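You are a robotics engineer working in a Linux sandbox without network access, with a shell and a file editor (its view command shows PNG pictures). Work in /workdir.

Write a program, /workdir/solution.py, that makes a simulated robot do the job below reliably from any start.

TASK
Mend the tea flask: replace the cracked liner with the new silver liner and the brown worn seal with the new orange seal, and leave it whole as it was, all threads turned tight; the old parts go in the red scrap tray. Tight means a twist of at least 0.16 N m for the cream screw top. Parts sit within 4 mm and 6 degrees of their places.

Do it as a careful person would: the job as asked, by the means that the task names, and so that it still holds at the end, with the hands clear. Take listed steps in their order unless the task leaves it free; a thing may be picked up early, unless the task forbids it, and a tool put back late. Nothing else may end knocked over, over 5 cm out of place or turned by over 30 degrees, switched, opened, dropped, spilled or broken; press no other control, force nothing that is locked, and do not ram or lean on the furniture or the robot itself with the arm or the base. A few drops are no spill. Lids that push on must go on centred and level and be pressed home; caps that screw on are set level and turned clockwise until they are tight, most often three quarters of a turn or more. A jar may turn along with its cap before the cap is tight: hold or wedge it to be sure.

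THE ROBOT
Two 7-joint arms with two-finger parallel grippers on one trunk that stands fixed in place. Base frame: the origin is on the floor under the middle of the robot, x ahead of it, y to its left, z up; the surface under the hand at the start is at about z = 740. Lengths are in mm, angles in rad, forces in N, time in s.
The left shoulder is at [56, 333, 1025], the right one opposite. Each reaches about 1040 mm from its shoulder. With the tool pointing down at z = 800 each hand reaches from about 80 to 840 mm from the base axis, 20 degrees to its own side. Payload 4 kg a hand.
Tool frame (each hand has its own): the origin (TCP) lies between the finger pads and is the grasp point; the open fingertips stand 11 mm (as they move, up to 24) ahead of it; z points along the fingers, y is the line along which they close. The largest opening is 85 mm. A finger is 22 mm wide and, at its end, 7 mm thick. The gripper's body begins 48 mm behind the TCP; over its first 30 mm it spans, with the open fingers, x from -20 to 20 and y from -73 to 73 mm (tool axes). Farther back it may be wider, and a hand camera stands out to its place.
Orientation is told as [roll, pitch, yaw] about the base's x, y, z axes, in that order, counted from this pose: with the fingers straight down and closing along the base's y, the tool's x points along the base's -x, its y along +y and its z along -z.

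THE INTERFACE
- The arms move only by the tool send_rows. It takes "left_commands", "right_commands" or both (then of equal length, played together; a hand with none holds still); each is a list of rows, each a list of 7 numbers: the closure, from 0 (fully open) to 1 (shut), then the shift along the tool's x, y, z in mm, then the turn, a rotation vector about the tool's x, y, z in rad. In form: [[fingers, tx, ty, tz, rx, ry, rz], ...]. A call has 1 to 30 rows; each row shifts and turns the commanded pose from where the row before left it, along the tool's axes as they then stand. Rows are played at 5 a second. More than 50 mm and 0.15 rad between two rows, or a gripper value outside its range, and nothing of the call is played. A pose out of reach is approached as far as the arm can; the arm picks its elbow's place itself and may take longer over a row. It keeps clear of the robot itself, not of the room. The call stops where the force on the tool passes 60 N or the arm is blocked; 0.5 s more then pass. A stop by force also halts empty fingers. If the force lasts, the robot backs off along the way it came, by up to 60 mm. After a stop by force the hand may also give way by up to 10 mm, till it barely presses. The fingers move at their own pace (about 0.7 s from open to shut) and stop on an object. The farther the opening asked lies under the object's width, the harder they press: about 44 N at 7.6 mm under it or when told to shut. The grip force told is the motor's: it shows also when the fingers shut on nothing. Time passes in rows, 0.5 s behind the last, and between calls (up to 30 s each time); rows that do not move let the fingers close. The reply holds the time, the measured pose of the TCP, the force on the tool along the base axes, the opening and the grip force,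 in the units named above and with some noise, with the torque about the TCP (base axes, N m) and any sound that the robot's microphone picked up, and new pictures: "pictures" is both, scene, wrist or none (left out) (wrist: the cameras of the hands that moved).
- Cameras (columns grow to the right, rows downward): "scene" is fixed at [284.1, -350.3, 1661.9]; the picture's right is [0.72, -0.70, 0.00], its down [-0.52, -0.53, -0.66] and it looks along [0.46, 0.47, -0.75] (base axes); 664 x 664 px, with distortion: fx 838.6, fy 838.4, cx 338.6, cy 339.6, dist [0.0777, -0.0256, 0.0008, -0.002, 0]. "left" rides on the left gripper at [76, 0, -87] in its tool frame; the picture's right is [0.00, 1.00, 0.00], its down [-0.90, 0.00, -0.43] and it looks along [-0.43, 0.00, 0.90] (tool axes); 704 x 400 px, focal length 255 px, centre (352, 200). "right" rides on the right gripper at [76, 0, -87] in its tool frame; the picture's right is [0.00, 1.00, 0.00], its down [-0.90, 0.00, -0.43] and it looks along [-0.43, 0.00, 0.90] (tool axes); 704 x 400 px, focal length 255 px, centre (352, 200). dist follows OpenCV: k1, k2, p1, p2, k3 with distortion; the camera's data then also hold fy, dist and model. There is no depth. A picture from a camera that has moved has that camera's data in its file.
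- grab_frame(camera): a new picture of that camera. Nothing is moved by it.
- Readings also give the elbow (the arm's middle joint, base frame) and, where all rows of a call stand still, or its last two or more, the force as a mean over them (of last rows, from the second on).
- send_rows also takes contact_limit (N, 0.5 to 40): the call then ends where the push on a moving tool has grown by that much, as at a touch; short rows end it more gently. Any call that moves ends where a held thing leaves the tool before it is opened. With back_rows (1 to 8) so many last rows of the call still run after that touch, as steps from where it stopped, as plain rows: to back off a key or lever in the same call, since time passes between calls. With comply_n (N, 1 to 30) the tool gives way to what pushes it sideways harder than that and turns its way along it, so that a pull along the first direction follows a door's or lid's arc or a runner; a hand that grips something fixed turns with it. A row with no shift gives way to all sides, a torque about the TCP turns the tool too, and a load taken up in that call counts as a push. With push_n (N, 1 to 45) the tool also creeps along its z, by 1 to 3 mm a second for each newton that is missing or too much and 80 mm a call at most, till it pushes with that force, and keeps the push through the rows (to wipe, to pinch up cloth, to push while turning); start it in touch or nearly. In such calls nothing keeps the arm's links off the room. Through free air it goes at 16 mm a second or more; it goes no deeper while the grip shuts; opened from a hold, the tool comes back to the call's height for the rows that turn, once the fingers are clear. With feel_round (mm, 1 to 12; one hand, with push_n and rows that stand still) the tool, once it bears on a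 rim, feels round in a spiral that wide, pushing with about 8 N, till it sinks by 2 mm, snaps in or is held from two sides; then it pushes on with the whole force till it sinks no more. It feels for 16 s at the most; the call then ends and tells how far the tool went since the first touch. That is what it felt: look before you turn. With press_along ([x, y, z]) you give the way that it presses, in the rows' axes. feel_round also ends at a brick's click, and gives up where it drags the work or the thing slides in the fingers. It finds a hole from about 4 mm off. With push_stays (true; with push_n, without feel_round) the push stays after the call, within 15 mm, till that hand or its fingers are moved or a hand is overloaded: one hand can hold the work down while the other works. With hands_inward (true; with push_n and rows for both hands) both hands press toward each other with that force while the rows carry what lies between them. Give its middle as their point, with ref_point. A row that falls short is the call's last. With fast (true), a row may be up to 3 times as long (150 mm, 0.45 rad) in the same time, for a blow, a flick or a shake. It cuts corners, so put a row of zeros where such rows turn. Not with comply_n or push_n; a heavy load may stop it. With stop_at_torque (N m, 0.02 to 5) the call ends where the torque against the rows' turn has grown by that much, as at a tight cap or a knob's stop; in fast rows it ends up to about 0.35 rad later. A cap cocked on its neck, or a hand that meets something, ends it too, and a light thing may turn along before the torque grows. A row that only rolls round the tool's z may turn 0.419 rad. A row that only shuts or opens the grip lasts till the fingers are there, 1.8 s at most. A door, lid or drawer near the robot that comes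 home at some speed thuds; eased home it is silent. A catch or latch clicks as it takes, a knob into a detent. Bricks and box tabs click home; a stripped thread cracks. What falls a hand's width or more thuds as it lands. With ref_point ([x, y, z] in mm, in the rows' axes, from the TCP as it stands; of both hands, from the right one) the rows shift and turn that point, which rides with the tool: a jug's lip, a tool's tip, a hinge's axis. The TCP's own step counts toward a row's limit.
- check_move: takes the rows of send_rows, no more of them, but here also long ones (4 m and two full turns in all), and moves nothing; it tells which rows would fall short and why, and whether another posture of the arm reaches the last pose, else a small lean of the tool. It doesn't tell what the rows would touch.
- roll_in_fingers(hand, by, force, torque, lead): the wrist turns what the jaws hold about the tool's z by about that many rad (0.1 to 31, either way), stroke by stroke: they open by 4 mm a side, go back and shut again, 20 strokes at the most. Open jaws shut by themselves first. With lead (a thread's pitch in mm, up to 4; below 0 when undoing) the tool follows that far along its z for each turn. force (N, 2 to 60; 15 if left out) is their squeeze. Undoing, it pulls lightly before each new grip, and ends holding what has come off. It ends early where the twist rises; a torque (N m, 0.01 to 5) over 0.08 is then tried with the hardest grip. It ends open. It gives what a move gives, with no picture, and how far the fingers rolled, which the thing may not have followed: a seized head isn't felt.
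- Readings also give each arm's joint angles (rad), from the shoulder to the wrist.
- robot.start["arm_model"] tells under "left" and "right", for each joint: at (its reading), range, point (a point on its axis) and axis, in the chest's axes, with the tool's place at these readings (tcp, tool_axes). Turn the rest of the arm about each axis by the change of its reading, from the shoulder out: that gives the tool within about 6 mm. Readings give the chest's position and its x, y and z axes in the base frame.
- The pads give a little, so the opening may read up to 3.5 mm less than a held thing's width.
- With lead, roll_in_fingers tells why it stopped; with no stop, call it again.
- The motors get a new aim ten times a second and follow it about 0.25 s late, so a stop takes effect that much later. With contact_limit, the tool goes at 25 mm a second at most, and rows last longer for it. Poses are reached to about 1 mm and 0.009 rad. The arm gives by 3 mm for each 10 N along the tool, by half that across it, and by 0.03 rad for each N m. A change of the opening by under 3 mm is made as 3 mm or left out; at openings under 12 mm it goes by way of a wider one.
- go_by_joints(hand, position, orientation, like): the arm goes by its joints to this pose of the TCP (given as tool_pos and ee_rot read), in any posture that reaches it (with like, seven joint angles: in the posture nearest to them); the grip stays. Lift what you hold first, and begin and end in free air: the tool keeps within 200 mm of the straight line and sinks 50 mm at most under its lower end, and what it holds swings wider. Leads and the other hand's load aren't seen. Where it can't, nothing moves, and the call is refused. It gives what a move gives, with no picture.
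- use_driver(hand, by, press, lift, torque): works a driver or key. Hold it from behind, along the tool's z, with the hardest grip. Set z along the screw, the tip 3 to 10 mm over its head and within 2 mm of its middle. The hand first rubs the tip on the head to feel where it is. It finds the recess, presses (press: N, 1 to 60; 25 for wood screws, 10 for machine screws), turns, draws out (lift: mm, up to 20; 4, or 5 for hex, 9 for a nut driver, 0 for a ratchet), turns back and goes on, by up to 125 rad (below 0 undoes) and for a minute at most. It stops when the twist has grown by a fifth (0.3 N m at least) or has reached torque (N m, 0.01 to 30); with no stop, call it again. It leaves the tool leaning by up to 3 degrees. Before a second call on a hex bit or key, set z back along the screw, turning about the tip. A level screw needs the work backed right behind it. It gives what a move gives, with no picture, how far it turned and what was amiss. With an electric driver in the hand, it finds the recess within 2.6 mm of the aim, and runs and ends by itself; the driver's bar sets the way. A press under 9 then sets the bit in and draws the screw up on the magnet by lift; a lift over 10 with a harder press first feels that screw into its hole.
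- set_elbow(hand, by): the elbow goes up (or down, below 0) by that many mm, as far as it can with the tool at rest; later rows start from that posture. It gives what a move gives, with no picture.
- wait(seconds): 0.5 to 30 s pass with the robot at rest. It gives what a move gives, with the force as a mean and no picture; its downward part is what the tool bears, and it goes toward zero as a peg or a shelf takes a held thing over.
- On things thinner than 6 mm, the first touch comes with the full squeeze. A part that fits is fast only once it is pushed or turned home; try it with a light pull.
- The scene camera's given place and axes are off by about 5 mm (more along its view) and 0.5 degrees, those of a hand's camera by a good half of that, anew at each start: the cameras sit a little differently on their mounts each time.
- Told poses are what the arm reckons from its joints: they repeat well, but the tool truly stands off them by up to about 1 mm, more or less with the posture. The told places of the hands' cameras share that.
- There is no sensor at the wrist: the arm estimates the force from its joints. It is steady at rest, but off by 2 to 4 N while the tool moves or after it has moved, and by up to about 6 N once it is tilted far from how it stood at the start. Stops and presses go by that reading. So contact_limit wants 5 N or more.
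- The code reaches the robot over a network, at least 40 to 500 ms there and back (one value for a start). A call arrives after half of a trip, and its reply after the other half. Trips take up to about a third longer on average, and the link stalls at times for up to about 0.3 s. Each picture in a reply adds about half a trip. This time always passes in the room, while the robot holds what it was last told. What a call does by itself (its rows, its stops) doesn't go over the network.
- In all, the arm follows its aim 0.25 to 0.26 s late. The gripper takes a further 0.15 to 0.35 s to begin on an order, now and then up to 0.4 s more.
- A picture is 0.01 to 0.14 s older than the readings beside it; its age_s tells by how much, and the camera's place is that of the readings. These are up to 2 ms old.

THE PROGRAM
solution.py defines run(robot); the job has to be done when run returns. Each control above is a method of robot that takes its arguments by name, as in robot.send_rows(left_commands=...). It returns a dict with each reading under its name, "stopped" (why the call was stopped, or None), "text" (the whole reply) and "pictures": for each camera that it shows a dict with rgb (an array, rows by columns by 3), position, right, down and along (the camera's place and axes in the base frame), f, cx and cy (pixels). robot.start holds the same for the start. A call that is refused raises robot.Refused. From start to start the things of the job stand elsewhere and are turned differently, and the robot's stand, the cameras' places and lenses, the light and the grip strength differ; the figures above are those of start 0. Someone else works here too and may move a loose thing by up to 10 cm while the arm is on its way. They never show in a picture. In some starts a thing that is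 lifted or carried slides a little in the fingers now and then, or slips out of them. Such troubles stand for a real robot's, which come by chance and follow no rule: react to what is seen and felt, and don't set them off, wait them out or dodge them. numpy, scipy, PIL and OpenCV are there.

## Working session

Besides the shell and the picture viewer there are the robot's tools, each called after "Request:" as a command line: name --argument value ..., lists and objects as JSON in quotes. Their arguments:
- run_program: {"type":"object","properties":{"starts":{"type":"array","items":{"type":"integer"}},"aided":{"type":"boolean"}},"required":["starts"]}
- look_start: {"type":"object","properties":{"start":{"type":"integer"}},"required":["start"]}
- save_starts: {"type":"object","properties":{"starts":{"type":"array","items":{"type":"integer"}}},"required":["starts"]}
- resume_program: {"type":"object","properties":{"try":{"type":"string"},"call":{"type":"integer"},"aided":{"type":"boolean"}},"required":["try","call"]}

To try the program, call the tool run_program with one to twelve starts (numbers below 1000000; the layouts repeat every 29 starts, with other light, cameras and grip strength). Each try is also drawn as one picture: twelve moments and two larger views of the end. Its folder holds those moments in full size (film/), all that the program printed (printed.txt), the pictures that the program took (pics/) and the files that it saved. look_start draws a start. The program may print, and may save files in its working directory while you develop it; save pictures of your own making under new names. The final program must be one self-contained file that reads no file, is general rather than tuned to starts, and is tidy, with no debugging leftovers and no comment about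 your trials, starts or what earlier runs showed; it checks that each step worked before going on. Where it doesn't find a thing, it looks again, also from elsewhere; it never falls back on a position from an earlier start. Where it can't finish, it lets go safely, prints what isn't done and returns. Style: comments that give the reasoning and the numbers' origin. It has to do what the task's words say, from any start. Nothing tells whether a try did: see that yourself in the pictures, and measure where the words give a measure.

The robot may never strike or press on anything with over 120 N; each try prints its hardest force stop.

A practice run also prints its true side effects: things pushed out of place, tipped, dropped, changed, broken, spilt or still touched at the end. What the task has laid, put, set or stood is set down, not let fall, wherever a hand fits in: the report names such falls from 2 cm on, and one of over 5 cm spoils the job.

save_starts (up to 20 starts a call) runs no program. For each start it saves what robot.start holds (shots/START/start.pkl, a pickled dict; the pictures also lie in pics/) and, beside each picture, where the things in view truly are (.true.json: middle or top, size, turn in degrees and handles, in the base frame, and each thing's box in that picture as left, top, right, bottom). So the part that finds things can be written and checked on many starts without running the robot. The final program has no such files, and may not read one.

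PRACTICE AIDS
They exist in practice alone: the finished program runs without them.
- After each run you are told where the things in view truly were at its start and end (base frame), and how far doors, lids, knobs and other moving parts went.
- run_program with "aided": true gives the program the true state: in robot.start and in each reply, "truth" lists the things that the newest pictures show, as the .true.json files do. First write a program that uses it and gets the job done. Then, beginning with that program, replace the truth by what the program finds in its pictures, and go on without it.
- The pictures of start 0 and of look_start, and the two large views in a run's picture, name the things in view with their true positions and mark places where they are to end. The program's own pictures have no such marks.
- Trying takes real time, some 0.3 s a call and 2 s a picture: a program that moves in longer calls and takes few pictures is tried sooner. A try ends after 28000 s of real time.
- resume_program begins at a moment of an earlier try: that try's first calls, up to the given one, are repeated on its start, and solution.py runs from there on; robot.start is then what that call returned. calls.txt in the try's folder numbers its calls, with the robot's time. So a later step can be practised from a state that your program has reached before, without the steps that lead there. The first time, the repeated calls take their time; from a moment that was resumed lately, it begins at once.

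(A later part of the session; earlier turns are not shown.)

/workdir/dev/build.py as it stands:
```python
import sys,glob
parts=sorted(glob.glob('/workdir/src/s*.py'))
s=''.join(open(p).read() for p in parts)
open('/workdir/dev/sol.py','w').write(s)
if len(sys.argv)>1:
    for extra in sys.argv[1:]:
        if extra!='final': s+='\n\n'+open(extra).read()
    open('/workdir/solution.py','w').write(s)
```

```bash
cd /workdir; cat src/s5_skills.py
```

```text
# ---------------------------------------------------------------- taking and putting

FACES = np.linspace(-1.8, 1.8, 13)   # tried to either side of the outward one
CRUISE = 990.0                       # the fingertips then pass over the whole flask
LYING = list(heading(np.radians(np.arange(0.0, 360, 12))))
# With this tilt the camera looks straight down; three such pictures show the whole table.
SURVEY = [Pose(np.array([x, y, 1110.0]), 0.0, 0.45) for x, y in ((540, 560), (560, 280), (520, -20))]
SECOND_SURVEY = [Pose(np.array([x, y, 1060.0]), face, 0.3)
                 for x, y, face in ((470, -20, -1.4), (560, 200, 0.6), (520, 420, -0.9), (430, 600, 1.2))]
# Here the hand is nearly in line with the forearm, so that the wrist can turn over on the spot.
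STRAIGHT_WRIST = Pose(np.array([580.0, 330.0, 1110.0]), 0.0, 0.75)


@dataclass(frozen=True)
class Goal:
    """Places for a part's foot, what speaks against each, and where its handle is to point."""
    places: np.ndarray
    costs: np.ndarray = 0.0
    handle: float = None
    on_flask: bool = False


@dataclass(frozen=True)
class Hold:
    """A part in the hand: its foot, axis and outline in the tool frame."""
    part: Part
    grip: Grip
    foot: np.ndarray
    axis: np.ndarray
    outline: np.ndarray
    handle: float                    # the handle's bearing less the hand's face

    @classmethod
    def of(cls, part, grip, p, axes):
        rings = np.vstack([np.vstack([*shape.rings(foot, axis)[::2], foot]) for shape, foot, axis in part.solids])
        handle = None if part.handle is None else part.handle - bearing(axes[:, 1]) - math.pi / 2
        return cls(part, grip, (part.foot - p) @ axes, part.axis @ axes, (rings - p) @ axes, handle)

    def slid(self, by):
        """This hold after a shift along the tool's x, y and z and a swing about its x and y."""
        turn = Rotation.from_rotvec([*by[3:], 0]).as_matrix()
        return replace(self, foot=by[:3] + turn @ self.foot, axis=turn @ self.axis, outline=by[:3] + self.outline @ turn.T)

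    def standing(self, places, faces):
        """The poses that stand the part upright on the places."""
        tilts = np.full_like(faces, math.atan2(self.axis[0], -self.axis[2]))
        return Pose(places - tool_axes(faces, tilts) @ self.foot, faces, tilts)

    def options(self, hand, goal):
        """All the poses that stand the part on one of the goal's places, with those places and
        their costs."""
        index, offsets = every(np.arange(len(goal.places)), FACES if goal.handle is None else [0.0])
        places = goal.places[index]
        faces = hand.outward(places) + offsets
        if goal.handle is not None:
            faces += wrap(goal.handle - self.handle - faces)
        return self.standing(places, faces), places, np.resize(goal.costs, len(goal.places))[index]


class Handling:
    """The left hand's ways to find, take and put the parts."""

    def __init__(self, robot, flask, stack):
        self.hand, self.helper = Hand(robot, "left"), Hand(robot, "right")
        self.bench = None
        self.flask, self.stack = flask, stack
        self.held = self.as_taken = None
        self.ruled_out = []          # places where a match from afar proved false
        self.restack()

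    def restack(self, *loose):
        """Give the flask the shape of all that is on it."""
        self.flask.shape = BODY
        for part in self.stack:
            self.flask.shape = self.flask.shape.plus(part.shape, part.seat)
        for part in loose:
            self.flask.shape = self.flask.shape.plus(part.shape, part.foot[2] - self.flask.foot[2])

    # -- getting about

    def obstacles(self, without=None):
        balls = self.helper.balls
        return np.vstack([self.bench.discs(without), np.c_[balls[:, :2], balls[:, 3], balls[:, 2] + balls[:, 3]]])

    def probes(self, opening=None):
        balls = gripper_balls(opening or self.hand.opening)
        return np.vstack([balls, np.pad(self.held.outline, ((0, 0), (0, 1)))]) if self.held else balls

    def way(self, goal, hand):
        """The poses that lead a hand to goal, or to as low above it as is clear."""
        if hand is self.helper:
            probes, discs = gripper_balls(hand.opening), self.bench.discs()
        else:
            probes, discs = self.probes(), self.obstacles()
        if self.held:
            discs = discs + (0, 0, 0, 12)        # a load may slide down on the way
        # The ground counts as high enough that a seal is cleared wherever it has been moved to.
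        discs = np.vstack([discs, (0, 0, 1e4, BOARD + 6)])
        return route(hand, goal, probes, discs, self.bench.inland, 0.0 if self.held else CRUISE)

    def travel(self, goal, hand=None):
        hand = hand or self.hand
        for _ in range(2):
            if hand.flipped and not self.held:
                with suppress(Trouble):      # any place in free air will do
                    hand.go(*self.way(STRAIGHT_WRIST, hand))
                hand.unwind(STRAIGHT_WRIST)
            hand.lift_elbow()
            hand.go(*self.way(goal, hand))
            if self.held or not hand.flipped:
                break
        if self.held and self.hand.opening < self.held.grip.width / 2:
            raise Slipped("the jaws have shut")

    # -- seeing

    def look(self):
        """Take a picture. It first tells how a load sits in the fingers; the view that is returned
        has the load and both hands masked out."""
        cube = np.array(every(*[(-0.8, 0.8)] * 3)).T
        view = self.hand.view(*self.hand.shoot()).without([ball[:3] + ball[3] * cube for ball in self.helper.balls])
        if not self.held:
            return view
        if not self.held.grip.squashes:
            self.measure_hold(view)
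        return view.without([self.hand.p + self.held.outline @ self.hand.axes.T])

    def measure_hold(self, view):
        """The load may have slid along the fingers, or swung between them."""
        held, p, axes = self.as_taken, self.hand.p, self.hand.axes
        shape = held.part.shape

        def pose_of(by):
            slid = held.slid(by)
            return p + axes @ slid.foot, axes @ slid.axis

        dx, dz = every(np.arange(-21.0, 22, 1.5), np.arange(-6.0, 31, 1.5))
        shifts, guesses = np.c_[dx, 0 * dx, dz], []
        # A mirror has many false edges, so a match counts for less the less its weight explains it.
        down = np.maximum(shifts @ -axes[2], 0)
        doubt = 0.003 * down + 0.012 * np.linalg.norm(shifts + np.outer(down, axes[2]), axis=1)
        for swing in 0.03 * np.arange(-12, 13):
            edges = shape.edges(*pose_of(np.array([0, 0, 0, 0, swing])), view.eye, 6.0)
            scores = score(*view.agreement(*edges, shifts @ axes.T)) - doubt - abs(swing)
            guesses.append((scores.max(), [*shifts[scores.argmax()], 0, swing]))
        # Only a part that is held by its wall can also droop to the side.
        spread = (2, 0.5, 2, 0.02, 0.02) if held.grip.aside else (1.5, 0.5, 1.5, 0.003, 0.008)
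        by = fit([view], shape.edges, pose_of, max(guesses)[1], spread)
        note(f"   in hand {rate([view], shape, *pose_of(by)):.2f} {by[:3]} {np.degrees(by[3:][::-1])}")
        if rate([view], shape, *pose_of(by)) > 0.7 * held.part.sure:
            # A mirror is measured to 4 mm only, now as before, so a small shift is split.
            self.held = held.slid(by / 2 if shape.mirror and norm(by[:3]) < 6 else by)

    def sight_on_flask(self, part, view):
        """The best match for the part in or over its seat: its score, foot and axis."""
        # The body hides a liner up to its shoulder, and keeps it upright.
        shape = replace(part.shape, above=112.0) if part.shape.mirror else part.shape
        feet = self.flask.foot + part.seat * UP + np.array(every(*[np.arange(-8, 9, 2)] * 2, np.arange(0, 43, 2))).T
        scores = scan([view.blurred(0.8)], shape, feet, UP) * painted(part, [view], feet, UP)
        foot, axis = settle([view], shape, feet[scores.argmax()], UP, (2, 2, 2), 0.003 if shape.mirror else 0.05)
        return rate([view], shape, foot, axis) * painted(part, [view], foot[None], axis)[0], foot, axis

    def accept(self, part, sighting, views, share=1.0):
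        """Note the part's pose if the sighting is good enough. Less will do where it is expected."""
        quality, foot, axis = sighting
        note(f"   {part.name} {quality:.2f} at {foot} {axis}")
        if foot is None:
            return False
        gripped = part is self.flask and self.flask_held
        if quality < (0.65 if gripped or part in self.stack or part.stands_at(foot) else share) * part.sure:
            return False
        if gripped:
            part.handle = bearing(self.helper.p - foot)
        elif part is self.flask and len(views) > 1:
            # In a single picture from above, the screw top may hide most of the handle.
            part.handle = find_handle(views, part.shape, foot)
        part.foot, part.axis = foot, axis
        return True

    @property
    def flask_held(self):
        return self.helper.opening < 30

    def on_flask(self, part):
        return part in self.stack or part is not self.flask and self.flask.stands_at(part.middle, 25)

    def confirm(self, part, view):
        """Measure the part from close by. Someone may have moved it by up to 100 mm."""
        if not self.on_flask(part):
            axes = [UP] if part.upright else [heading(bearing(part.axis) + a) for a in (-0.2, 0, 0.2)]
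            reach = 15 if part is self.flask and self.flask_held else 130
            return self.accept(part, self.bench.sight(part, [view], part.middle, reach, axes), [view])
        loose = [] if part in self.stack else [part]
        self.bench.things = [thing for thing in self.bench.things if thing not in loose]
        self.restack(*loose)
        found = self.confirm(self.flask, view) or self.flask_held
        self.restack()
        self.bench.things += loose
        return found and self.accept(part, self.sight_on_flask(part, view), [view])

    def notice(self, view):
        """Catch up with what someone else has moved. True if the view shows any such thing."""
        tray, things = self.bench.tray, self.bench.others(None)
        self.bench.tray = find_tray([view.without([block for thing in things for block in thing.blocks])], tray)
        moved = self.bench.tray is not tray
        if moved: note(f"   TRAY MOVED {tray} {self.bench.tray}")
        for thing in things:
            fast = self.flask_held if thing is self.flask else self.on_flask(thing)
            if not fast and self.bench.lacks(thing, view):
                sighting = self.bench.sight(thing, [view], thing.middle, 130, [thing.axis])
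                note(f"   LACKED {thing.name} {thing.foot} {sighting}")
                if sighting[0] > thing.sure and not thing.stands_at(sighting[1], 10):
                    moved |= self.accept(thing, sighting, [view])
        return moved

    def pick_out(self, part, views, centre, reach):
        """Find the part in pictures from afar, whichever way it lies."""
        best = self.bench.sight(part, views, centre, reach, [UP], self.ruled_out)
        if best[0] < part.sure and part.lying_grip:
            lying = self.bench.sight(part, views, centre, reach, LYING, self.ruled_out)
            best = max(best, lying, key=lambda sighting: sighting[0])
        return self.accept(part, best, views, share=0.9)

    def search(self, part, near):
        """Find a part that is not where it was: first near there, then all over the table."""
        part.foot = None
        self.hand.jaws(85)
        if part is not self.flask:           # its handle needs more than one view
            face = self.hand.outward(near)
            over = SHOULDER["left"] + np.clip(apart(near, SHOULDER["left"]), 350, 620) * heading(face)
            self.travel(Pose(over, face, 0.2).at_height(CRUISE + 20))
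            view = self.look()
            if self.flask.stands_at(near, 70) and self.accept(part, self.sight_on_flask(part, view), [view]):
                return
            if self.pick_out(part, [view], near, 220):
                return
        for survey in (SURVEY, SECOND_SURVEY):
            views = []
            for pose in survey:
                self.travel(pose)
                views.append(self.look())
            if self.pick_out(part, views, self.bench.board.centre, 650):
                return
        raise Lost(f"the {part.name} is nowhere to be seen")

    # -- taking

    def best_grasp(self, part, grip, goal):
        """The grasp that is easiest to take and that lets the part be stood at the goal."""
        offsets, tilts = every(FACES if part.upright else [0.0], grip.tilts)
        grasps = grip.poses(part, self.hand.outward(part.middle) + offsets, tilts)
        costs = np.zeros(len(tilts))
        if goal:
            for i in range(len(tilts)):
                poses, _, against = Hold.of(part, grip, grasps.p[i], grasps[i].axes).options(self.hand, goal)
                costs[i] = (effort(self.hand, poses, 60) + against).min()
        below = self.flask if self.on_flask(part) else part
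        self.bench.things.remove(below)
        discs = self.obstacles(part)
        self.bench.things.append(below)
        return grasps[easiest(self.hand, grasps, costs, self.probes(grip.opening), discs)]

    def plan(self, part, goal):
        """The grip, the grasp and the goal of the part's next trip. If it lies on its side, or no
        one grasp serves both ends, it is first stood on a free spot."""
        if part.upright:
            wanted = goal()
            grip = (wanted.on_flask or self.on_flask(part)) and part.flask_grip or part.grip
            with suppress(NoWay):
                return grip, self.best_grasp(part, grip, wanted), goal
        grip = (self.on_flask(part) and part.flask_grip or part.grip) if part.upright else part.lying_grip
        goal = self.parking(part)
        return grip, self.best_grasp(part, grip, goal()), goal

    def reach(self, part, plan):
        """Bring the open jaws around the part as plan() says. Returns its grip and its goal."""
        for _ in range(6):
            if part in self.stack:
                part.foot, part.axis = self.flask.foot + part.seat * UP, UP
            grip, grasp, goal = plan()
            self.hand.jaws(grip.opening)
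            # From 35 mm over the part the camera sees all of it between the fingers.
            hover = part.discs[:, 3].max() + 35 + finger_length(grip.opening)
            self.travel(grasp.at_height(hover))
            expected, view = part.middle, self.look()
            if not self.confirm(part, view):
                self.ruled_out.append(expected)
                self.search(self.flask if part in self.stack else part, expected)
            elif not self.notice(view) and norm(part.middle - expected) < 15:
                grasp = grip.poses(part, np.array([grasp.face]), np.array([grasp.tilt]))[0]
                self.hand.go(grasp.at_height(hover - 20))
                if not self.hand.feel(grasp) or self.hand.p[2] < grasp.p[2] + 3:
                    self.ruled_out.clear()
                    return grip, goal
                self.hand.go(grasp.at_height(hover))
        raise Trouble(f"the hand can't get around the {part.name}")

    def grasp(self, part, grip):
        """Shut the jaws, and count the part as held if they read its width."""
        self.hand.jaws(0)
        note(f"   width {self.hand.opening}")
        if abs(self.hand.opening - grip.width) > 5:
            self.hand.jaws(grip.opening)
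            return False
        # The jaws have pushed the part to their middle and set it square to them.
        sideways = self.hand.axes[:, 1]
        part.axis = part.axis - (part.axis @ sideways) * sideways
        part.axis = part.axis / norm(part.axis)
        part.foot = part.foot - ((part.foot - self.hand.p) @ sideways + grip.aside) * sideways
        self.held = self.as_taken = Hold.of(part, grip, self.hand.p, self.hand.axes)
        part.foot = None
        if part in self.stack:
            self.stack.remove(part)
            self.restack()
            self.bench.things.append(part)
        return True

    def take(self, part, goal):
        """Get the part into the hand. Returns the goal that this grasp is good for."""
        for _ in range(3):
            grip, next_goal = self.reach(part, lambda: self.plan(part, goal))
            if self.grasp(part, grip):
                return next_goal
        raise Trouble(f"the jaws don't close on the {part.name}")

    # -- putting

    def carry(self, goal):
        """Bring the held part over the best of the goal's places. Returns that place."""
        poses, places, costs = self.held.options(self.hand, goal)
        probes, discs = self.probes(self.held.grip.opening), self.obstacles(self.flask if goal.on_flask else None)
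        tried = []
        # A hand that is turned and tilted far may be at ease there, but not on the way.
        for _ in range(6):
            best = easiest(self.hand, poses, costs, probes, discs)
            tried.append((max(map(self.hand.strain, self.way(poses[best], self.hand))), best))
            if tried[-1][0] < 0.95:
                break
            costs = costs + (np.abs(poses.face - poses.face[best]) < 0.4)
        best = min(tried)[1]
        self.travel(poses[best])
        return places[best]

    def release(self):
        """Open the jaws and lift them clear of the part."""
        part, grip = self.held.part, self.held.grip
        part.foot, part.axis = self.hand.p + self.hand.axes @ self.held.foot, UP
        if part.handle is not None:
            part.handle = wrap(self.hand.pose.face + self.held.handle)
        self.held = None
        self.hand.jaws(grip.opening)
        if grip.aside:
            # The inner finger stays wedged in the ring and would lift it. Pushed deeper, it slips free.
            self.hand.rise(-4)
        above = self.hand.pose.at_height(part.foot[2] + part.shape.height + 35 + finger_length(grip.opening))
        self.hand.go(above, replace(above, tilt=min(above.tilt, 0.7)), step=20)

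    def put(self, goal):
        """Set the held part down till the hand feels it land."""
        part = self.held.part
        # If it catches on a rim, it is lifted and aimed anew, and then tried 2 mm to each side.
        for aside in [0, 0, *(2 * heading(np.arange(4) * math.pi / 2))]:
            try:
                place = self.carry(wanted := goal())
            except NoWay:
                place = self.carry(wanted := self.parking(part)())
            if self.notice(self.look()):
                continue
            pose = self.held.standing(place + aside, np.array([self.hand.face]))[0]
            above = pose.at_height(max(self.hand.p[2], pose.p[2] + 10))
            self.hand.go(above, step=10)
            landed = self.hand.feel(pose.moved(-16 * UP), part.press if wanted.on_flask else 6.0)
            note(f"   landed {landed} {self.hand.p - pose.p}")
            if landed and self.hand.p[2] - pose.p[2] < (part.proud + 3.5 if wanted.on_flask and part.proud else 12):
                return self.release()
            self.hand.go(above, step=10)
        raise Trouble(f"the {part.name} doesn't come to rest")

    def move(self, part, goal):
        """Take the part, put it down at the goal or on the way there, and see where it stands."""
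        if not self.held:
            goal = self.take(part, goal)
        self.hand.rise(20, step=7)
        self.notice(self.look())
        held = self.held
        self.put(goal)
        if self.confirm(part, self.look()):
            return
        # It may have stuck to a finger and come along.
        self.hand.jaws(0)
        if abs(self.hand.opening - held.grip.width) < 5:
            note("   CLINGS")
            self.held, part.foot = held, None
        else:
            self.search(part, part.middle)

    def let_go(self):
        """Set the load down, on a free spot or else where it is, and lift the hand clear."""
        if self.held:
            with suppress(Trouble):
                self.put(self.parking(self.held.part))
        if self.held:
            with suppress(Slipped):
                self.hand.feel(self.hand.pose.at_height(TABLE))
            self.release()
        self.hand.jaws(self.hand.opening + 10)
        with suppress(Trouble):
            self.hand.go(self.hand.pose.at_height(CRUISE + 70), step=20)

    def attempt(self, step):
        """Do a step. After trouble, get clear, see how things stand now and begin it again."""
        for _ in range(5):
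            try:
                return step()
            except Trouble as trouble:
                print(f"Trying again: {trouble}")
                if isinstance(trouble, Slipped) and self.held:
                    part, self.held = self.held.part, None
                    self.search(part, self.hand.p)
                else:
                    self.let_go()
                    if self.bench and self.flask.foot is not None and not self.flask_held:
                        self.search(self.flask, self.flask.foot)
        return step()
```

```bash
cd /workdir; cat src/s6_job.py
```

```text
# ---------------------------------------------------------------- the job

def note(text):
    print(text)


FAINT = 0.3                          # a mirror, or cream on the pale table, shows only half its edges


def liner(name):
    return Part(name, LINER, Grip(131.6, 42, 68), Grip(92, 75.6, 85, tilts=(0.0, -0.25, -0.5)), seat=6.0, sure=FAINT)


# A squeeze across a rubber ring makes it oval, so that it would bind on the liner's neck. There it
# is held by its wall instead.
ACROSS_SEAL = Grip(1.5, 26, 66, squashes=True)
BY_WALL = Grip(7.0, 13.6, 24, aside=18.3, tilts=(0.0,))
# The screw top is turned about the tool's own axis.
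TO_TURN = Grip(51.5, 66, 85, tilts=(0.0,))
HELPER_TILT = 1.22                   # 20 degrees from level keeps its wrist off the table
HELPER_WAITS = Pose(np.array([420.0, -330.0, 1080.0]), math.pi / 2, HELPER_TILT)


def holding(foot, handle):
    """The right hand's pose at the handle's upright bar, between its two bends."""
    return Pose(foot + 87 * heading(handle) + 66 * UP, handle + math.pi, HELPER_TILT + 0 * handle)


class Job(Handling):
    def __init__(self, robot):
        self.old_liner, self.new_liner = liner("cracked liner"), liner("new liner")
        self.old_seal = Part("worn seal", SEAL, ACROSS_SEAL, flask_grip=BY_WALL, seat=156.0, colour=is_brown)
        self.new_seal = Part("new seal", SEAL, ACROSS_SEAL, flask_grip=BY_WALL, seat=156.0, proud=3.0, colour=is_orange)
        self.collar = Part("collar", COLLAR, Grip(17.8, 55, 80), seat=125.0)
        self.top = Part("screw top", TOP, Grip(51.5, 66, 85), seat=112.0, proud=8.0, sure=FAINT, colour=is_black)
        self.cup = Part("cup", CUP, Grip(17.5, 58, 85), seat=175.0, press=15.0, colour=is_teal)
        # The flask is carried by the neck of its screw top.
        flask = Part("flask", BODY, Grip(163.5, 66, 85, tilts=(0.0, 0.1, 0.2, 0.3, 0.4, 0.5)), sure=FAINT)
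        super().__init__(robot, flask, [self.old_liner, self.collar, self.old_seal, self.top, self.cup])
        self.first_shot = robot.start["pictures"]["left"], self.hand.p, self.hand.axes, self.hand.opening
        self.home = self.workplace = self.mouth = None
        self.reserved = np.zeros((0, 4))

    # -- places

    def survey(self):
        """Clear the right hand out of the way, calibrate the left camera and map the table."""
        aside = np.array([380.0, -360.0, 1130.0])
        # The hand swings round with the arm, as its wrist starts near the end of its range.
        self.helper.go(Pose(aside, self.helper.face + self.helper.outward(aside) - self.helper.outward(self.helper.p)))
        self.helper.unwind(HELPER_WAITS, ready_for=holding(np.array([420.0, 80.0, TABLE]), -math.pi / 2))
        self.hand.jaws(85)
        self.hand.unwind(SURVEY[0])
        shots = [self.first_shot]
        for survey in (SURVEY, SECOND_SURVEY):
            for pose in survey:
                self.hand.go(pose, step=48)
                shots.append(self.hand.shoot())
            self.hand.mount = np.median([find_mount(*shot[:3]) for shot in shots], axis=0)
            views = [self.hand.view(*shot) for shot in shots]
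            board, tray = find_board(views), find_tray(views)
            if board and tray:
                break
        else:
            raise Lost("the board and the scrap tray are not both to be seen")
        self.bench = Bench(views, board, tray)
        for part in (self.flask, self.new_seal, self.new_liner):
            self.bench.things.append(part)
            self.pick_out(part, views, board.centre, 650)
        for part in self.bench.things:
            if part.foot is None:
                self.search(part, board.centre)

    def choose_workplace(self):
        """A level spot where the left hand can lift a liner straight out of the flask and the
        right one reaches the handle, away from the table's edge."""
        spots = self.bench.places(self.flask, self.bench.board.at(-200, 0), 400, 15)
        spots = spots[(self.bench.flat(spots) > 60) & (self.room(spots, None) > 110)]
        index, handles = every(np.arange(len(spots)), (-1.57, -1.4, -1.25))
        spots = spots[index]
        poses = holding(spots, handles)
        upright = Pose(spots, self.hand.outward(spots), 0 * handles)
        arm = poses.p[:, None] - np.array([[0], [150], [300]]) * poses.axes[:, None, :, 2]
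        costs = (effort(self.hand, upright.moved(170 * UP), 170) + 6 * self.helper.strain(poses)
                 + np.abs(apart(spots, SHOULDER["left"]) - 460) / 80 + np.abs(spots[:, 1] - 80) / 150
                 + np.maximum(200 - self.bench.inland(spots), 0) / 50 + 2 * (handles + 1.57)
                 + np.maximum(self.bench.tray.inset(arm).max(1) + 110, 0) / 30)
        best = easiest(self.helper, poses, costs - effort(self.helper, poses, 0), gripper_balls(50), self.bench.discs(), 0)
        self.workplace = Goal(spots[best][None], handle=handles[best])
        balls = gripper_balls(50)
        self.reserved = np.vstack([(*spots[best][:2], 60, 0), self.flask.discs,
                                   np.c_[(poses.p[best] + balls[:, :3] @ poses[best].axes.T)[:, :2], balls[:, 3], 0 * balls[:, 3]]])
        note(f"   workplace {spots[best]} {handles[best]}")

    def room(self, points, part):
        """The distance from each point to the nearest thing or reserved place."""
        discs = np.vstack([self.reserved] + [thing.discs for thing in self.bench.others(part)])
        nearest = (apart(points[:, None], discs) - discs[:, 2]).min(1)
        return np.minimum(nearest, -self.bench.tray.inset(points))

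    def parking(self, part):
        """The goal of standing the part on a free and level spot, best beside the workplace."""
        def goal():
            spots = self.bench.places(part, self.bench.board.at(-100, 100), 400, 25)
            room = self.room(spots, part) - part.shape.radius
            fit_ones = (self.bench.flat(spots) > part.shape.radius + 10) & (room > 30)
            costs = (apart(spots, self.workplace.places[0] + (30, 200, 0)) / 200 + np.maximum(75 - room, 0) / 20
                     + np.maximum(160 - self.bench.inland(spots), 0) / 40)
            return Goal(spots[fit_ones], costs[fit_ones])
        return goal

    def in_tray(self, part):
        """The goal of standing the part in the scrap tray. The liner is the harder one to reach
        far with, so the seal leaves it the nearest corner."""
        def goal():
            tray = self.bench.tray
            spots = self.bench.on_ground(np.array([tray.at(u, v) for u, v in zip(*every(range(-54, 55, 9), (-18, 0, 18)))]))
            costs = apart(spots, SHOULDER["left"])
            if part is self.old_seal:
                other, gap = spots[costs.argmin()], 85
            else:
                other, gap = self.old_seal.middle, 72
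            return Goal(spots, (costs - costs.min()) / 100 + np.maximum(gap - apart(spots, other), 0) / 3)
        return goal

    def in_flask(self, part):
        """The goal of seating the part. The collar and the seal go round the liner's neck, which
        may stand up to 3 mm off the flask's axis."""
        def goal():
            centre = self.flask.foot
            if self.held:
                view = self.peek()
                self.confirm(self.flask, view)
                centre = self.find_mouth(view) if part in (self.collar, self.new_seal) else self.flask.foot
            return Goal(np.array([[*centre[:2], self.flask.foot[2] + part.seat]]), on_flask=True)
        return goal

    def peek(self):
        """A view of the flask from straight above, with the load held back beside it."""
        face = self.hand.outward(self.flask.foot)
        beside = self.flask.foot + self.flask.shape.height * UP - (self.held.part.shape.radius + 30) * heading(face)
        self.travel(self.held.standing(beside, np.array([face]))[0])
        return self.look()

    def find_mouth(self, view):
        rim = replace(LINER, above=150.0)
        feet = grid(self.flask.foot + self.new_liner.seat * UP, 8, 1).reshape(-1, 3)
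        self.mouth = settle([view], rim, feet[scan([view], rim, feet, UP).argmax()], UP, (2, 2, 0.3), 0.001)[0]
        note(f"   mouth {self.mouth - self.flask.foot} {rate([view], rim, self.mouth, UP):.2f}")
        return self.mouth

    # -- steps

    def bring(self, part, goal, done):
        """Move the part till a look shows that it stands as it should."""
        for _ in range(6):
            if part.foot is not None and done():
                return
            self.move(part, goal)
        raise Trouble(f"the {part.name} doesn't stay where it is put")

    def park(self, part):
        self.bring(part, self.parking(part), lambda: part.upright and not self.on_flask(part))

    def scrap(self, part):
        self.bring(part, self.in_tray(part), lambda: self.bench.tray.inset(part.middle) > 0)

    def seated(self, part, proud, aside=3.5):
        """Whether the part was seen in its seat, a little inside the task's 4 mm and 6 degrees."""
        off = part.middle - self.flask.foot - (part.seat + part.shape.height / 2) * UP
        note(f"   off {off} lean {math.degrees(math.acos(part.axis[2])):.1f}")
        return norm(off[:2]) < aside and -3.5 < off[2] < proud + 3.5 and part.axis[2] > math.cos(math.radians(5))

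    def lay_on(self, part):
        # The body keeps a liner within 3.2 mm of its axis, however far off the mirror seems.
        self.bring(part, self.in_flask(part), lambda: self.seated(part, part.proud, 8 if part.shape.mirror else 3.5))

    def count_on(self, part):
        """From now on the part is one with the flask."""
        self.bench.things.remove(part)
        self.stack.append(part)
        self.restack()

    def seat(self, part):
        self.lay_on(part)
        self.count_on(part)

    def carry_flask(self, goal):
        def there():
            return apart(self.flask.foot, goal.places[0]) < 12 and abs(wrap(self.flask.handle - goal.handle)) < 0.15
        self.bring(self.flask, lambda: goal, there)

    def hold_flask(self):
        """Stand the flask on the workplace, and take its handle in the right hand."""
        self.home = self.home or Goal(self.flask.foot[None], handle=self.flask.handle)
        self.carry_flask(self.workplace)
        pose = holding(self.flask.foot, self.flask.handle)
        self.helper.jaws(50)
        self.travel(pose.moved(-75 * pose.axes[:, 2]), self.helper)
        if not self.notice(self.look()) and not self.helper.feel(pose):
            self.helper.jaws(0)
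        if abs(self.helper.opening - 2 * HANDLE_RADIUS) > 4:
            self.let_handle_go()
            raise Trouble("the right hand missed the handle")

    def let_handle_go(self):
        self.helper.jaws(50)
        pose = self.helper.pose
        self.helper.go(pose.moved(-75 * pose.axes[:, 2]), step=15)
        self.travel(HELPER_WAITS, self.helper)

    def reach_to_turn(self):
        self.reach(self.top, lambda: (TO_TURN, self.best_grasp(self.top, TO_TURN, None), None))

    def unscrew(self):
        """Undo the screw top, and keep it in the hand."""
        self.reach_to_turn()
        start = self.hand.p
        # The thread has two turns with a pitch of 4 mm. A third turn is to spare.
        self.hand.roll(-3 * math.tau, force=30, lead=-4)
        note(f"   {self.hand.reading['stopped']} | {self.hand.p - start} {self.hand.opening}")
        self.hand.jaws(0)
        # The top weighs about 1 N. The flask, held by its handle, resists with 1 N for each mm.
        before = self.hand.pull
        self.hand.rise(14, step=5)
        note(f"   pull {before} {self.hand.pull}")
        if self.hand.pull > before + 7:
            self.hand.rise(-14, step=5)
            raise Trouble("the screw top is still on its thread")
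        self.top.foot = self.top.foot + (self.hand.p - start) * UP
        if not self.grasp(self.top, TO_TURN):
            raise Trouble("the screw top is not in the jaws")

    def take_top_off(self):
        if self.top in self.stack:
            self.unscrew()
        self.park(self.top)

    def centre_seal(self):
        """Push a seal that lies askew on the liner to the middle of its mouth, from two directions."""
        opening = 2 * SEAL.radius - 1
        height = self.flask.foot[2] + self.new_seal.seat + 3 + finger_length(opening)
        for turn in (-math.pi / 4, math.pi / 4):
            pose = Pose(self.mouth, self.hand.outward(self.mouth) + turn).at_height(height)
            self.hand.jaws(85)
            self.travel(pose)
            self.hand.feel(pose)
            self.hand.jaws(opening)
            self.hand.jaws(85)
            self.hand.rise(30)

    def fit_seal(self):
        """Lay the new seal on, and press it home with a fingertip on either side of its mouth."""
        seal = self.new_seal
        self.bring(seal, self.in_flask(seal), lambda: self.on_flask(seal))
        if not self.seated(seal, seal.proud):
            self.centre_seal()
        self.hand.jaws(34)
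        home = self.flask.foot[2] + seal.seat + SEAL.height + finger_length(34)
        pose = Pose(self.mouth, self.hand.face).at_height(home)
        self.travel(pose)
        self.hand.feel(pose.moved(-12 * UP), limit=15)
        # Touch tells its height better than the camera does.
        down = abs(self.hand.p[2] - home) < 2.5
        note(f"   pressed {self.hand.p - pose.p}")
        self.hand.rise(40)
        self.hand.jaws(85)
        if not self.confirm(seal, self.look()):
            self.search(seal, seal.middle)
        if not (down and self.seated(seal, seal.proud)):
            raise Trouble("the new seal is not home")
        self.count_on(seal)

    def screw_top_on(self):
        top = self.top
        self.lay_on(top)
        self.reach_to_turn()
        # The torque is read to about 0.2 N m only, so the 0.16 N m wanted are passed by that much.
        self.hand.roll(3 * math.tau, force=30, torque=0.3, lead=4)
        note(f"   {self.hand.reading['stopped']} {self.hand.opening}")
        self.hand.jaws(0)
        tight = self.hand.send([[0, 0, 0, 0, 0, 0.02]] * 30, stop_at_torque=0.5)
        note(f"   {tight}")
        # The turning has drawn the flask under the hand.
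        self.flask.foot = np.r_[self.hand.p[:2], self.flask.foot[2]]
        top.foot = self.flask.foot + top.seat * UP
        self.hand.jaws(85)
        self.hand.rise(75)
        if not tight:
            raise Trouble("the screw top is not tight yet")
        if self.confirm(top, self.look()) and not self.seated(top, 0.5, aside=10):
            self.unscrew()
            self.hand.rise(20, step=7)
            raise Trouble("the screw top has jammed before it was down")
        self.count_on(top)

    def run(self):
        steps = [("find the things", self.survey),
                 ("find room to work", self.choose_workplace),
                 ("stand the new liner up", lambda: self.park(self.new_liner)),
                 ("take the cup off", lambda: self.park(self.cup)),
                 ("get hold of the flask", self.hold_flask),
                 ("take the screw top off", self.take_top_off),
                 ("scrap the worn seal", lambda: self.scrap(self.old_seal)),
                 ("take the collar off", lambda: self.park(self.collar)),
                 ("scrap the cracked liner", lambda: self.scrap(self.old_liner)),
                 ("put the new liner in", lambda: self.seat(self.new_liner)),
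                 ("put the collar back", lambda: self.seat(self.collar)),
                 ("fit the new seal", self.fit_seal),
                 ("screw the top on tight", self.screw_top_on),
                 ("let the flask go", self.let_handle_go),
                 ("stand the flask back", lambda: self.carry_flask(self.home)),
                 ("put the cup on", lambda: self.seat(self.cup))]
        try:
            while steps:
                note(f"== {steps[0][0]}")
                self.attempt(steps[0][1])
                del steps[0]
            print("The flask is mended.")
        except Exception as failure:     # whatever ends the job early, the hands still let go
            note("CRASH " + __import__("traceback").format_exc())
            print(f"Giving up: {failure}. Not done: {', '.join(name for name, _ in steps)}.")
        with suppress(Trouble):
            self.let_go()
        if self.flask_held:
            with suppress(Trouble):
                self.let_handle_go()


def run(robot):
    np.set_printoptions(precision=1, suppress=True)
    Job(robot).run()
```

```bash
cd /workdir; python3 dev/build.py dev/rec.py; python3 -c "import ast;ast.parse(open('solution.py').read())"; cat dev/slides.py; cat dev/tr.py; ls runs | tail -15
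```

```text
import re,sys,glob
for f in sorted(sum([glob.glob('/workdir/runs/%s*/notes.txt'%a) for a in sys.argv[1:]],[])):
    name='';n=0;run=f.split('/')[-2];last=None;lack=0
    for l in open(f):
        m=re.match(r'\[\d+ \d+s\]\s+([a-z ]+) \d\.\d\d at',l)
        if m and m.group(1)!='flask' : name=m.group(1)
        if '== ' in l: name=l.split('== ')[1].strip()
        m=re.search(r'in hand (\S+) \[(.*?)\] \[(.*?)\]',l)
        if m:
            d=[float(x) for x in m.group(2).split()];a=[float(x) for x in m.group(3).split()]
            if max(map(abs,d))>3.5 or max(map(abs,a))>2.5 or float(m.group(1))<0.28: print(run,name,l.strip())
        if 'LACKED' in l: lack+=1
        if '>>>' in l and 'mended' not in l or '!!' in l and 'left the tool' not in l or 'felt' in l or 'TRAY' in l or 'CLINGS' in l or 'Error' in l: print(run,l.strip()[:170])
        last=l
    print(run,'lacked',lack,'end',last.strip()[:40])
import sys; sys.path.insert(0,'/workdir/dev')
from lg import *
log=pickle.load(open(glob.glob('/workdir/runs/%s'%sys.argv[1])[0]+'/log.pkl','rb'))
a=int(sys.argv[2]) if len(sys.argv)>2 else 0; b=int(sys.argv[3]) if len(sys.argv)>3 else len(log)
np.set_printoptions(precision=1,suppress=True)
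for i,(n,kw,r) in list(enumerate(log))[a:b+1]:
    if not isinstance(r,dict): print(i,n,'REFUSED',r); continue
    side='right' if 'right_commands' in kw or kw.get('hand')=='right' else 'left'
    k={k:(len(v) if 'commands' in k else v) for k,v in kw.items() if k not in('like','position','orientation','hand')}
    k=' '.join('%s=%s'%(a.replace('_commands',''),b) for a,b in k.items())
    if side+'_tool_pos' not in r: print(i,n); continue
    A=rot(r[side+'_ee_rot']); face=np.arctan2(A[1,1],A[0,1])+np.pi/2; tilt=np.arctan2(A[2,0],-A[2,2])
    print(i,'%.0fs'%r['time'],n.replace('send_rows','rows'),k,np.array(r[side+'_tool_pos']),'f%.2f t%.2f'%(wrap(face),tilt),'w',r[side+'_gripper_width'],'F',np.array(r[side+'_contact_force']),'q',' '.join('%.2f'%x for x in r[side+'_joint angles']) if '-q' in sys.argv or 1 else '',(r.get('stopped') or '')[:40])
040_start50
040_start51
041_start45
042_start32
042_start36
042_start38
042_start52
042_start53
042_start54
042_start55
042_start56
042_start57
042_start61
042_start65
042_start67
```

Request:
run_program --starts '[38,67,96,90,94,65]' --aided true

```text
start 38: the program ran to its end; ended at 593 s after 259 calls; force stops 0; side effects: none; picture: runs/043_start38/film.png
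truly, at the start (base frame, mm): teal tea flask middle [593.0, 406.0, 811.0], turned -125.0 degrees; new silver liner middle [396.0, 596.0, 778.0], turned -88.0 degrees; new orange seal middle [631.0, 597.0, 756.0], turned -102.0 degrees; teal flask cup middle [607.0, 426.0, 947.0], turned -125.0 degrees; cream screw top middle [607.0, 426.0, 903.0], turned -125.0 degrees; scrap top [671.0, 193.0, 753.0], turned 78.0 degrees
truly, at the end (base frame, mm): teal tea flask middle [595.0, 405.0, 811.0], turned -124.0 degrees; teal flask cup middle [610.0, 426.0, 947.0], turned -159.0 degrees; cream screw top middle [609.0, 425.0, 903.0], turned 54.0 degrees; cracked liner middle [624.0, 220.0, 833.0], turned -63.0 degrees; brown worn seal middle [714.0, 201.0, 760.0], turned -75.0 degrees; scrap top [671.0, 193.0, 753.0], turned 78.0 degrees; grey painted board middle [668.0, 302.0, 744.0], turned -88.0 degrees; red scrap tray middle [671.0, 193.0, 764.0], turned 78.0 degrees; flask leaflet middle [893.0, 592.0, 873.0], turned -88.0 degrees
[257] The flask is mended.

start 67: the program ran to its end; ended at 616 s after 269 calls; force stops 0; side effects: none; picture: runs/043_start67/film.png
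truly, at the start (base frame, mm): teal tea flask middle [593.0, 405.0, 811.0], turned -125.0 degrees; new silver liner middle [396.0, 595.0, 778.0], turned -88.0 degrees; new orange seal middle [632.0, 597.0, 756.0], turned -102.0 degrees; teal flask cup middle [607.0, 425.0, 947.0], turned -125.0 degrees; cream screw top middle [607.0, 425.0, 903.0], turned -125.0 degrees; scrap top [671.0, 193.0, 753.0], turned 78.0 degrees
truly, at the end (base frame, mm): teal tea flask middle [593.0, 405.0, 811.0], turned -125.0 degrees; teal flask cup middle [607.0, 425.0, 947.0], turned -159.0 degrees; cream screw top middle [607.0, 425.0, 903.0], turned 64.0 degrees; cracked liner middle [621.0, 219.0, 833.0], turned -64.0 degrees; brown worn seal middle [709.0, 200.0, 760.0], turned -78.0 degrees; scrap top [672.0, 192.0, 753.0], turned 78.0 degrees; grey painted board middle [669.0, 302.0, 744.0], turned -88.0 degrees; red scrap tray middle [672.0, 192.0, 764.0], turned 78.0 degrees; flask leaflet middle [893.0, 592.0, 873.0], turned -88.0 degrees
[200] Trying again: stopped in row 8 (left hand): the held thing left the tool; the commanded pose is now the measured one
[267] The flask is mended.

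start 96: the program ran to its end; ended at 860 s after 303 calls; force stops 0; side effects: none; picture: runs/043_start96/film.png
truly, at the start (base frame, mm): teal tea flask middle [593.0, 406.0, 811.0], turned -125.0 degrees; new silver liner middle [396.0, 596.0, 778.0], turned -88.0 degrees; new orange seal middle [631.0, 597.0, 756.0], turned -102.0 degrees; teal flask cup middle [607.0, 426.0, 947.0], turned -125.0 degrees; cream screw top middle [607.0, 426.0, 903.0], turned -125.0 degrees; scrap top [671.0, 193.0, 753.0], turned 78.0 degrees
truly, at the end (base frame, mm): teal tea flask middle [591.0, 406.0, 811.0], turned -127.0 degrees; teal flask cup middle [606.0, 425.0, 947.0], turned -91.0 degrees; cream screw top middle [605.0, 425.0, 903.0], turned -58.0 degrees; cracked liner middle [622.0, 221.0, 833.0], turned -35.0 degrees; brown worn seal middle [710.0, 201.0, 760.0], turned -15.0 degrees; scrap top [672.0, 193.0, 753.0], turned 78.0 degrees; grey painted board middle [668.0, 302.0, 744.0], turned -88.0 degrees; red scrap tray middle [672.0, 193.0, 764.0], turned 78.0 degrees; flask leaflet middle [893.0, 592.0, 873.0], turned -88.0 degrees
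[71] Trying again: the screw top is not in the jaws
[90] Trying again: the screw top is not in the jaws
[301] The flask is mended.

start 90: the program ran to its end; ended at 719 s after 275 calls; force stops 0; side effects: none; picture: runs/043_start90/film.png
truly, at the start (base frame, mm): teal tea flask middle [611.0, 104.0, 811.0], turned -40.0 degrees; new silver liner middle [375.0, 359.0, 777.0], turned 90.0 degrees; new orange seal middle [682.0, 299.0, 756.0], turned 4.0 degrees; teal flask cup middle [593.0, 120.0, 947.0], turned -40.0 degrees; cream screw top middle [593.0, 120.0, 903.0], turned -40.0 degrees; scrap top [616.0, -232.0, 753.0], turned -90.0 degrees
truly, at the end (base frame, mm): teal tea flask middle [611.0, 105.0, 811.0], turned -41.0 degrees; teal flask cup middle [593.0, 120.0, 947.0], turned -39.0 degrees; cream screw top middle [593.0, 121.0, 903.0], turned 138.0 degrees; cracked liner middle [580.0, -216.0, 833.0], turned -92.0 degrees; brown worn seal middle [653.0, -219.0, 760.0], turned -121.0 degrees; scrap top [617.0, -233.0, 753.0], turned -90.0 degrees; grey painted board middle [618.0, 72.0, 744.0], turned -90.0 degrees; red scrap tray middle [617.0, -233.0, 764.0], turned -90.0 degrees; flask leaflet middle [857.0, 351.0, 873.0], turned -90.0 degrees
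[273] The flask is mended.

start 94: the program ran to its end; ended at 905 s after 360 calls; force stops 0; side effects: none; picture: runs/043_start94/film.png
truly, at the start (base frame, mm): teal tea flask middle [717.0, 197.0, 811.0], turned -50.0 degrees; new silver liner middle [484.0, 454.0, 777.0], turned 95.0 degrees; new orange seal middle [758.0, 425.0, 756.0], turned -21.0 degrees; teal flask cup middle [701.0, 216.0, 947.0], turned -50.0 degrees; cream screw top middle [701.0, 216.0, 903.0], turned -50.0 degrees; scrap top [727.0, -144.0, 753.0], turned -92.0 degrees
truly, at the end (base frame, mm): teal tea flask middle [715.0, 196.0, 811.0], turned -53.0 degrees; teal flask cup middle [701.0, 215.0, 947.0], turned -50.0 degrees; cream screw top middle [701.0, 215.0, 903.0], turned 61.0 degrees; cracked liner middle [678.0, -124.0, 833.0], turned -47.0 degrees; brown worn seal middle [767.0, -129.0, 760.0], turned -22.0 degrees; scrap top [727.0, -144.0, 753.0], turned -91.0 degrees; grey painted board middle [735.0, 161.0, 744.0], turned -92.0 degrees; flask leaflet middle [979.0, 434.0, 873.0], turned -92.0 degrees
[73] Trying again: the screw top is not in the jaws
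[92] Trying again: stopped in row 4 (left hand): the held thing left the tool; the commanded pose is now the measured one
[138] Trying again: the screw top doesn't come to rest
[358] The flask is mended.

start 65: the program ran to its end; ended at 652 s after 282 calls; force stops 0; side effects: none; picture: runs/043_start65/film.png
truly, at the start (base frame, mm): teal tea flask middle [717.0, 197.0, 811.0], turned -50.0 degrees; new silver liner middle [483.0, 454.0, 777.0], turned 95.0 degrees; new orange seal middle [758.0, 426.0, 756.0], turned -21.0 degrees; teal flask cup middle [701.0, 216.0, 947.0], turned -50.0 degrees; cream screw top middle [701.0, 216.0, 903.0], turned -50.0 degrees; scrap top [727.0, -144.0, 753.0], turned -92.0 degrees
truly, at the end (base frame, mm): teal tea flask middle [717.0, 198.0, 811.0], turned -49.0 degrees; teal flask cup middle [703.0, 215.0, 947.0], turned -43.0 degrees; cream screw top middle [701.0, 216.0, 903.0], turned -49.0 degrees; cracked liner middle [672.0, -125.0, 833.0], turned -99.0 degrees; brown worn seal middle [760.0, -144.0, 760.0], turned -82.0 degrees; scrap top [728.0, -144.0, 753.0], turned -91.0 degrees; grey painted board middle [735.0, 161.0, 744.0], turned -91.0 degrees; flask leaflet middle [978.0, 435.0, 873.0], turned -91.0 degrees
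[105] Trying again: stopped in row 1 (left hand): the held thing left the tool; the commanded pose is now the measured one
[280] The flask is mended.
```

```bash
cd /workdir; python3 dev/slides.py 043; echo; grep -n -A22 "take the screw top off" runs/043_start96/notes.txt | cut -c1-200; grep -A14 "screw the top on" runs/043_start96/notes.txt | cut -c1-220
```

```text
043_start38 lacked 0 end [257 590s] >>> The flask is mended.
043_start65 screw top [76 262s]   in hand 0.50 [-0.1  0.3  3.6] [-0.3 -0.4]
043_start65 [105 306s] >>> Trying again: stopped in row 1 (left hand): the held thing left the tool; the commanded pose is now the measured one
043_start65 [108 313s]   !! heard: thud
043_start65 new liner [162 398s]   in hand 0.53 [ 1.3 -0.  16.4] [0.  0.3]
043_start65 new liner [164 402s]   in hand 0.55 [ 1.3  0.1 16.3] [0.4 0.3]
043_start65 new liner [166 405s]   in hand 0.59 [ 1.5  0.1 16.2] [0.4 0.3]
043_start65 lacked 0 end [280 649s] >>> The flask is mended.
043_start67 [200 444s] >>> Trying again: stopped in row 8 (left hand): the held thing left the tool; the commanded pose is now the measured one
043_start67 lacked 0 end [267 613s] >>> The flask is mended.
043_start90 cracked liner [141 399s]   in hand 0.74 [ 0.9  0.  -1.5] [2.7 0.1]
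043_start90 lacked 0 end [273 716s] >>> The flask is mended.
043_start94 new liner [19 83s]   in hand 0.37 [-1.5 -0.5 -4.9] [-2. -0.]
043_start94 [73 289s] >>> Trying again: the screw top is not in the jaws
043_start94 [92 361s] >>> Trying again: stopped in row 4 (left hand): the held thing left the tool; the commanded pose is now the measured one
043_start94 screw top [106 382s]   in hand 0.27 [ 7.5 -0.1 -5.2] [-1.  -0.1]
043_start94 screw top [108 389s]   in hand 0.15 [ 3.5 -0.6 -0.5] [ 0. -0.]
043_start94 screw top [113 398s]   in hand 0.15 [ 3.5 -0.4 -1. ] [ 0.2 -0. ]
043_start94 screw top [119 408s]   in hand 0.14 [ 3.1 -0.4 -0.2] [ 0.3 -0. ]
043_start94 screw top [124 416s]   in hand 0.16 [ 3.7 -0.4 -1.5] [ 0. -0.]
043_start94 screw top [129 425s]   in hand 0.15 [ 2.3 -0.2  0.5] [ 0.5 -0. ]
043_start94 screw top [135 435s]   in hand 0.16 [ 3.5  0.1 -1.1] [ 0.2 -0. ]
043_start94 [138 442s] >>> Trying again: the screw top doesn't come to rest
043_start94 screw top [140 444s]   in hand 0.15 [ 3.8 -0.2 -1.9] [ 0. -0.]
043_start94 screw top [146 454s]   in hand 0.17 [ 3.6 -0.1 -1.1] [ 0.2 -0. ]
043_start94 screw top [151 463s]   in hand 0.15 [ 3.4 -0.2 -0.8] [ 0.3 -0. ]
043_start94 screw top [157 473s]   in hand 0.15 [ 2.6 -0.2 -0.1] [ 0.5 -0. ]
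043_start94 lacked 0 end [358 901s] >>> The flask is mended.
043_start96 [71 291s] >>> Trying again: the screw top is not in the jaws
043_start96 [90 381s] >>> Trying again: the screw top is not in the jaws
043_start96 lacked 0 end [301 856s] >>> The flask is mended.

29:[62 175s]== take the screw top off
30-[64 177s]   flask 0.57 at [434.9  52.5 740.2] [ 0. -0.  1.]
31-[64 177s]   screw top 0.57 at [435.   52.4 852.6] [ 0. -0.  1.]
32-[68 286s]   the grip shut on nothing | [-10.8  -1.9  27.3] 0.0
33-[70 289s]   pull -0.1 1.2
34-[70 289s]   width 0.0
35-[71 291s] >>> Trying again: the screw top is not in the jaws
36-[76 300s]   flask 0.00 at None None
37-[76 300s]   screw top 0.01 at [435.6  62.8 895.6] [ 0. -0.  1.]
38-[82 316s]   flask 0.47 at [387.4  35.  740.5] [-0. -0.  1.]
39-[84 321s]   flask 0.42 at [388.6  35.8 740.2] [-0. -0.  1.]
40-[84 321s]   screw top 0.57 at [390.2  36.2 860.5] [-0. -0.  1.]
41-[87 376s]   the grip shut on nothing | [ 3.7 -3.4 20.2] 0.0
42-[89 379s]   pull -0.0 -0.6
43-[89 379s]   width 0.0
44-[90 381s] >>> Trying again: the screw top is not in the jaws
45-[95 389s]   flask 0.05 at [374.7  19.3 740. ] [-0.  0.  1.]
46-[95 389s]   screw top 0.00 at [398.6  46.3 893.8] [-0. -0.  1.]
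47-[103 407s]   flask 0.45 at [360.4  10.4 740.2] [-0. -0.  1.]
48-[106 414s]   flask 0.37 at [363.3  11.5 740.1] [-0.  0.  1.]
49-[106 414s]   screw top 0.56 at [364.7  12.4 861.5] [-0. -0.  1.]
50-[109 431s]   it has come off its thread and is still held | [0.1 3.  8.4] 64.8
51-[111 434s]   pull -0.7 -0.2
[235 669s]== screw the top on tight
[235 669s]   off [  20.   353.  -111.6] lean 0.1
[237 675s]   screw top 0.54 at [385.8 368.6 740.1] [0. 0. 1.]
[240 682s]   width 64.8
[242 684s]   in hand 0.52 [ 0.2  0.  -0.9] [-0.3 -0.1]
[244 689s]   in hand 0.55 [ 1.   0.1 -1.1] [-0.4 -0. ]
[244 689s]   flask 0.91 at [364.1  14.1 739.6] [ 0. -0.  1.]
[246 692s]   in hand 0.57 [ 0.6  0.3 -1.1] [-0.5 -0. ]
[251 703s]   landed True [0.2 0.8 9.7]
[254 706s]   flask 0.53 at [364.3  15.6 739.6] [ 0. -0.  1.]
[254 706s]   screw top 0.55 at [364.2  15.2 860.3] [ 0. -0.  1.]
[254 706s]   off [ 0.  -0.4  8.7] lean 0.1
[256 709s]   flask 0.53 at [364.4  15.4 739.9] [ 0. -0.  1.]
[256 709s]   screw top 0.55 at [364.6  15.2 860.3] [ 0. -0.  1.]
[259 775s]   the twist at the wrist rose to the torque asked for 80.5
```

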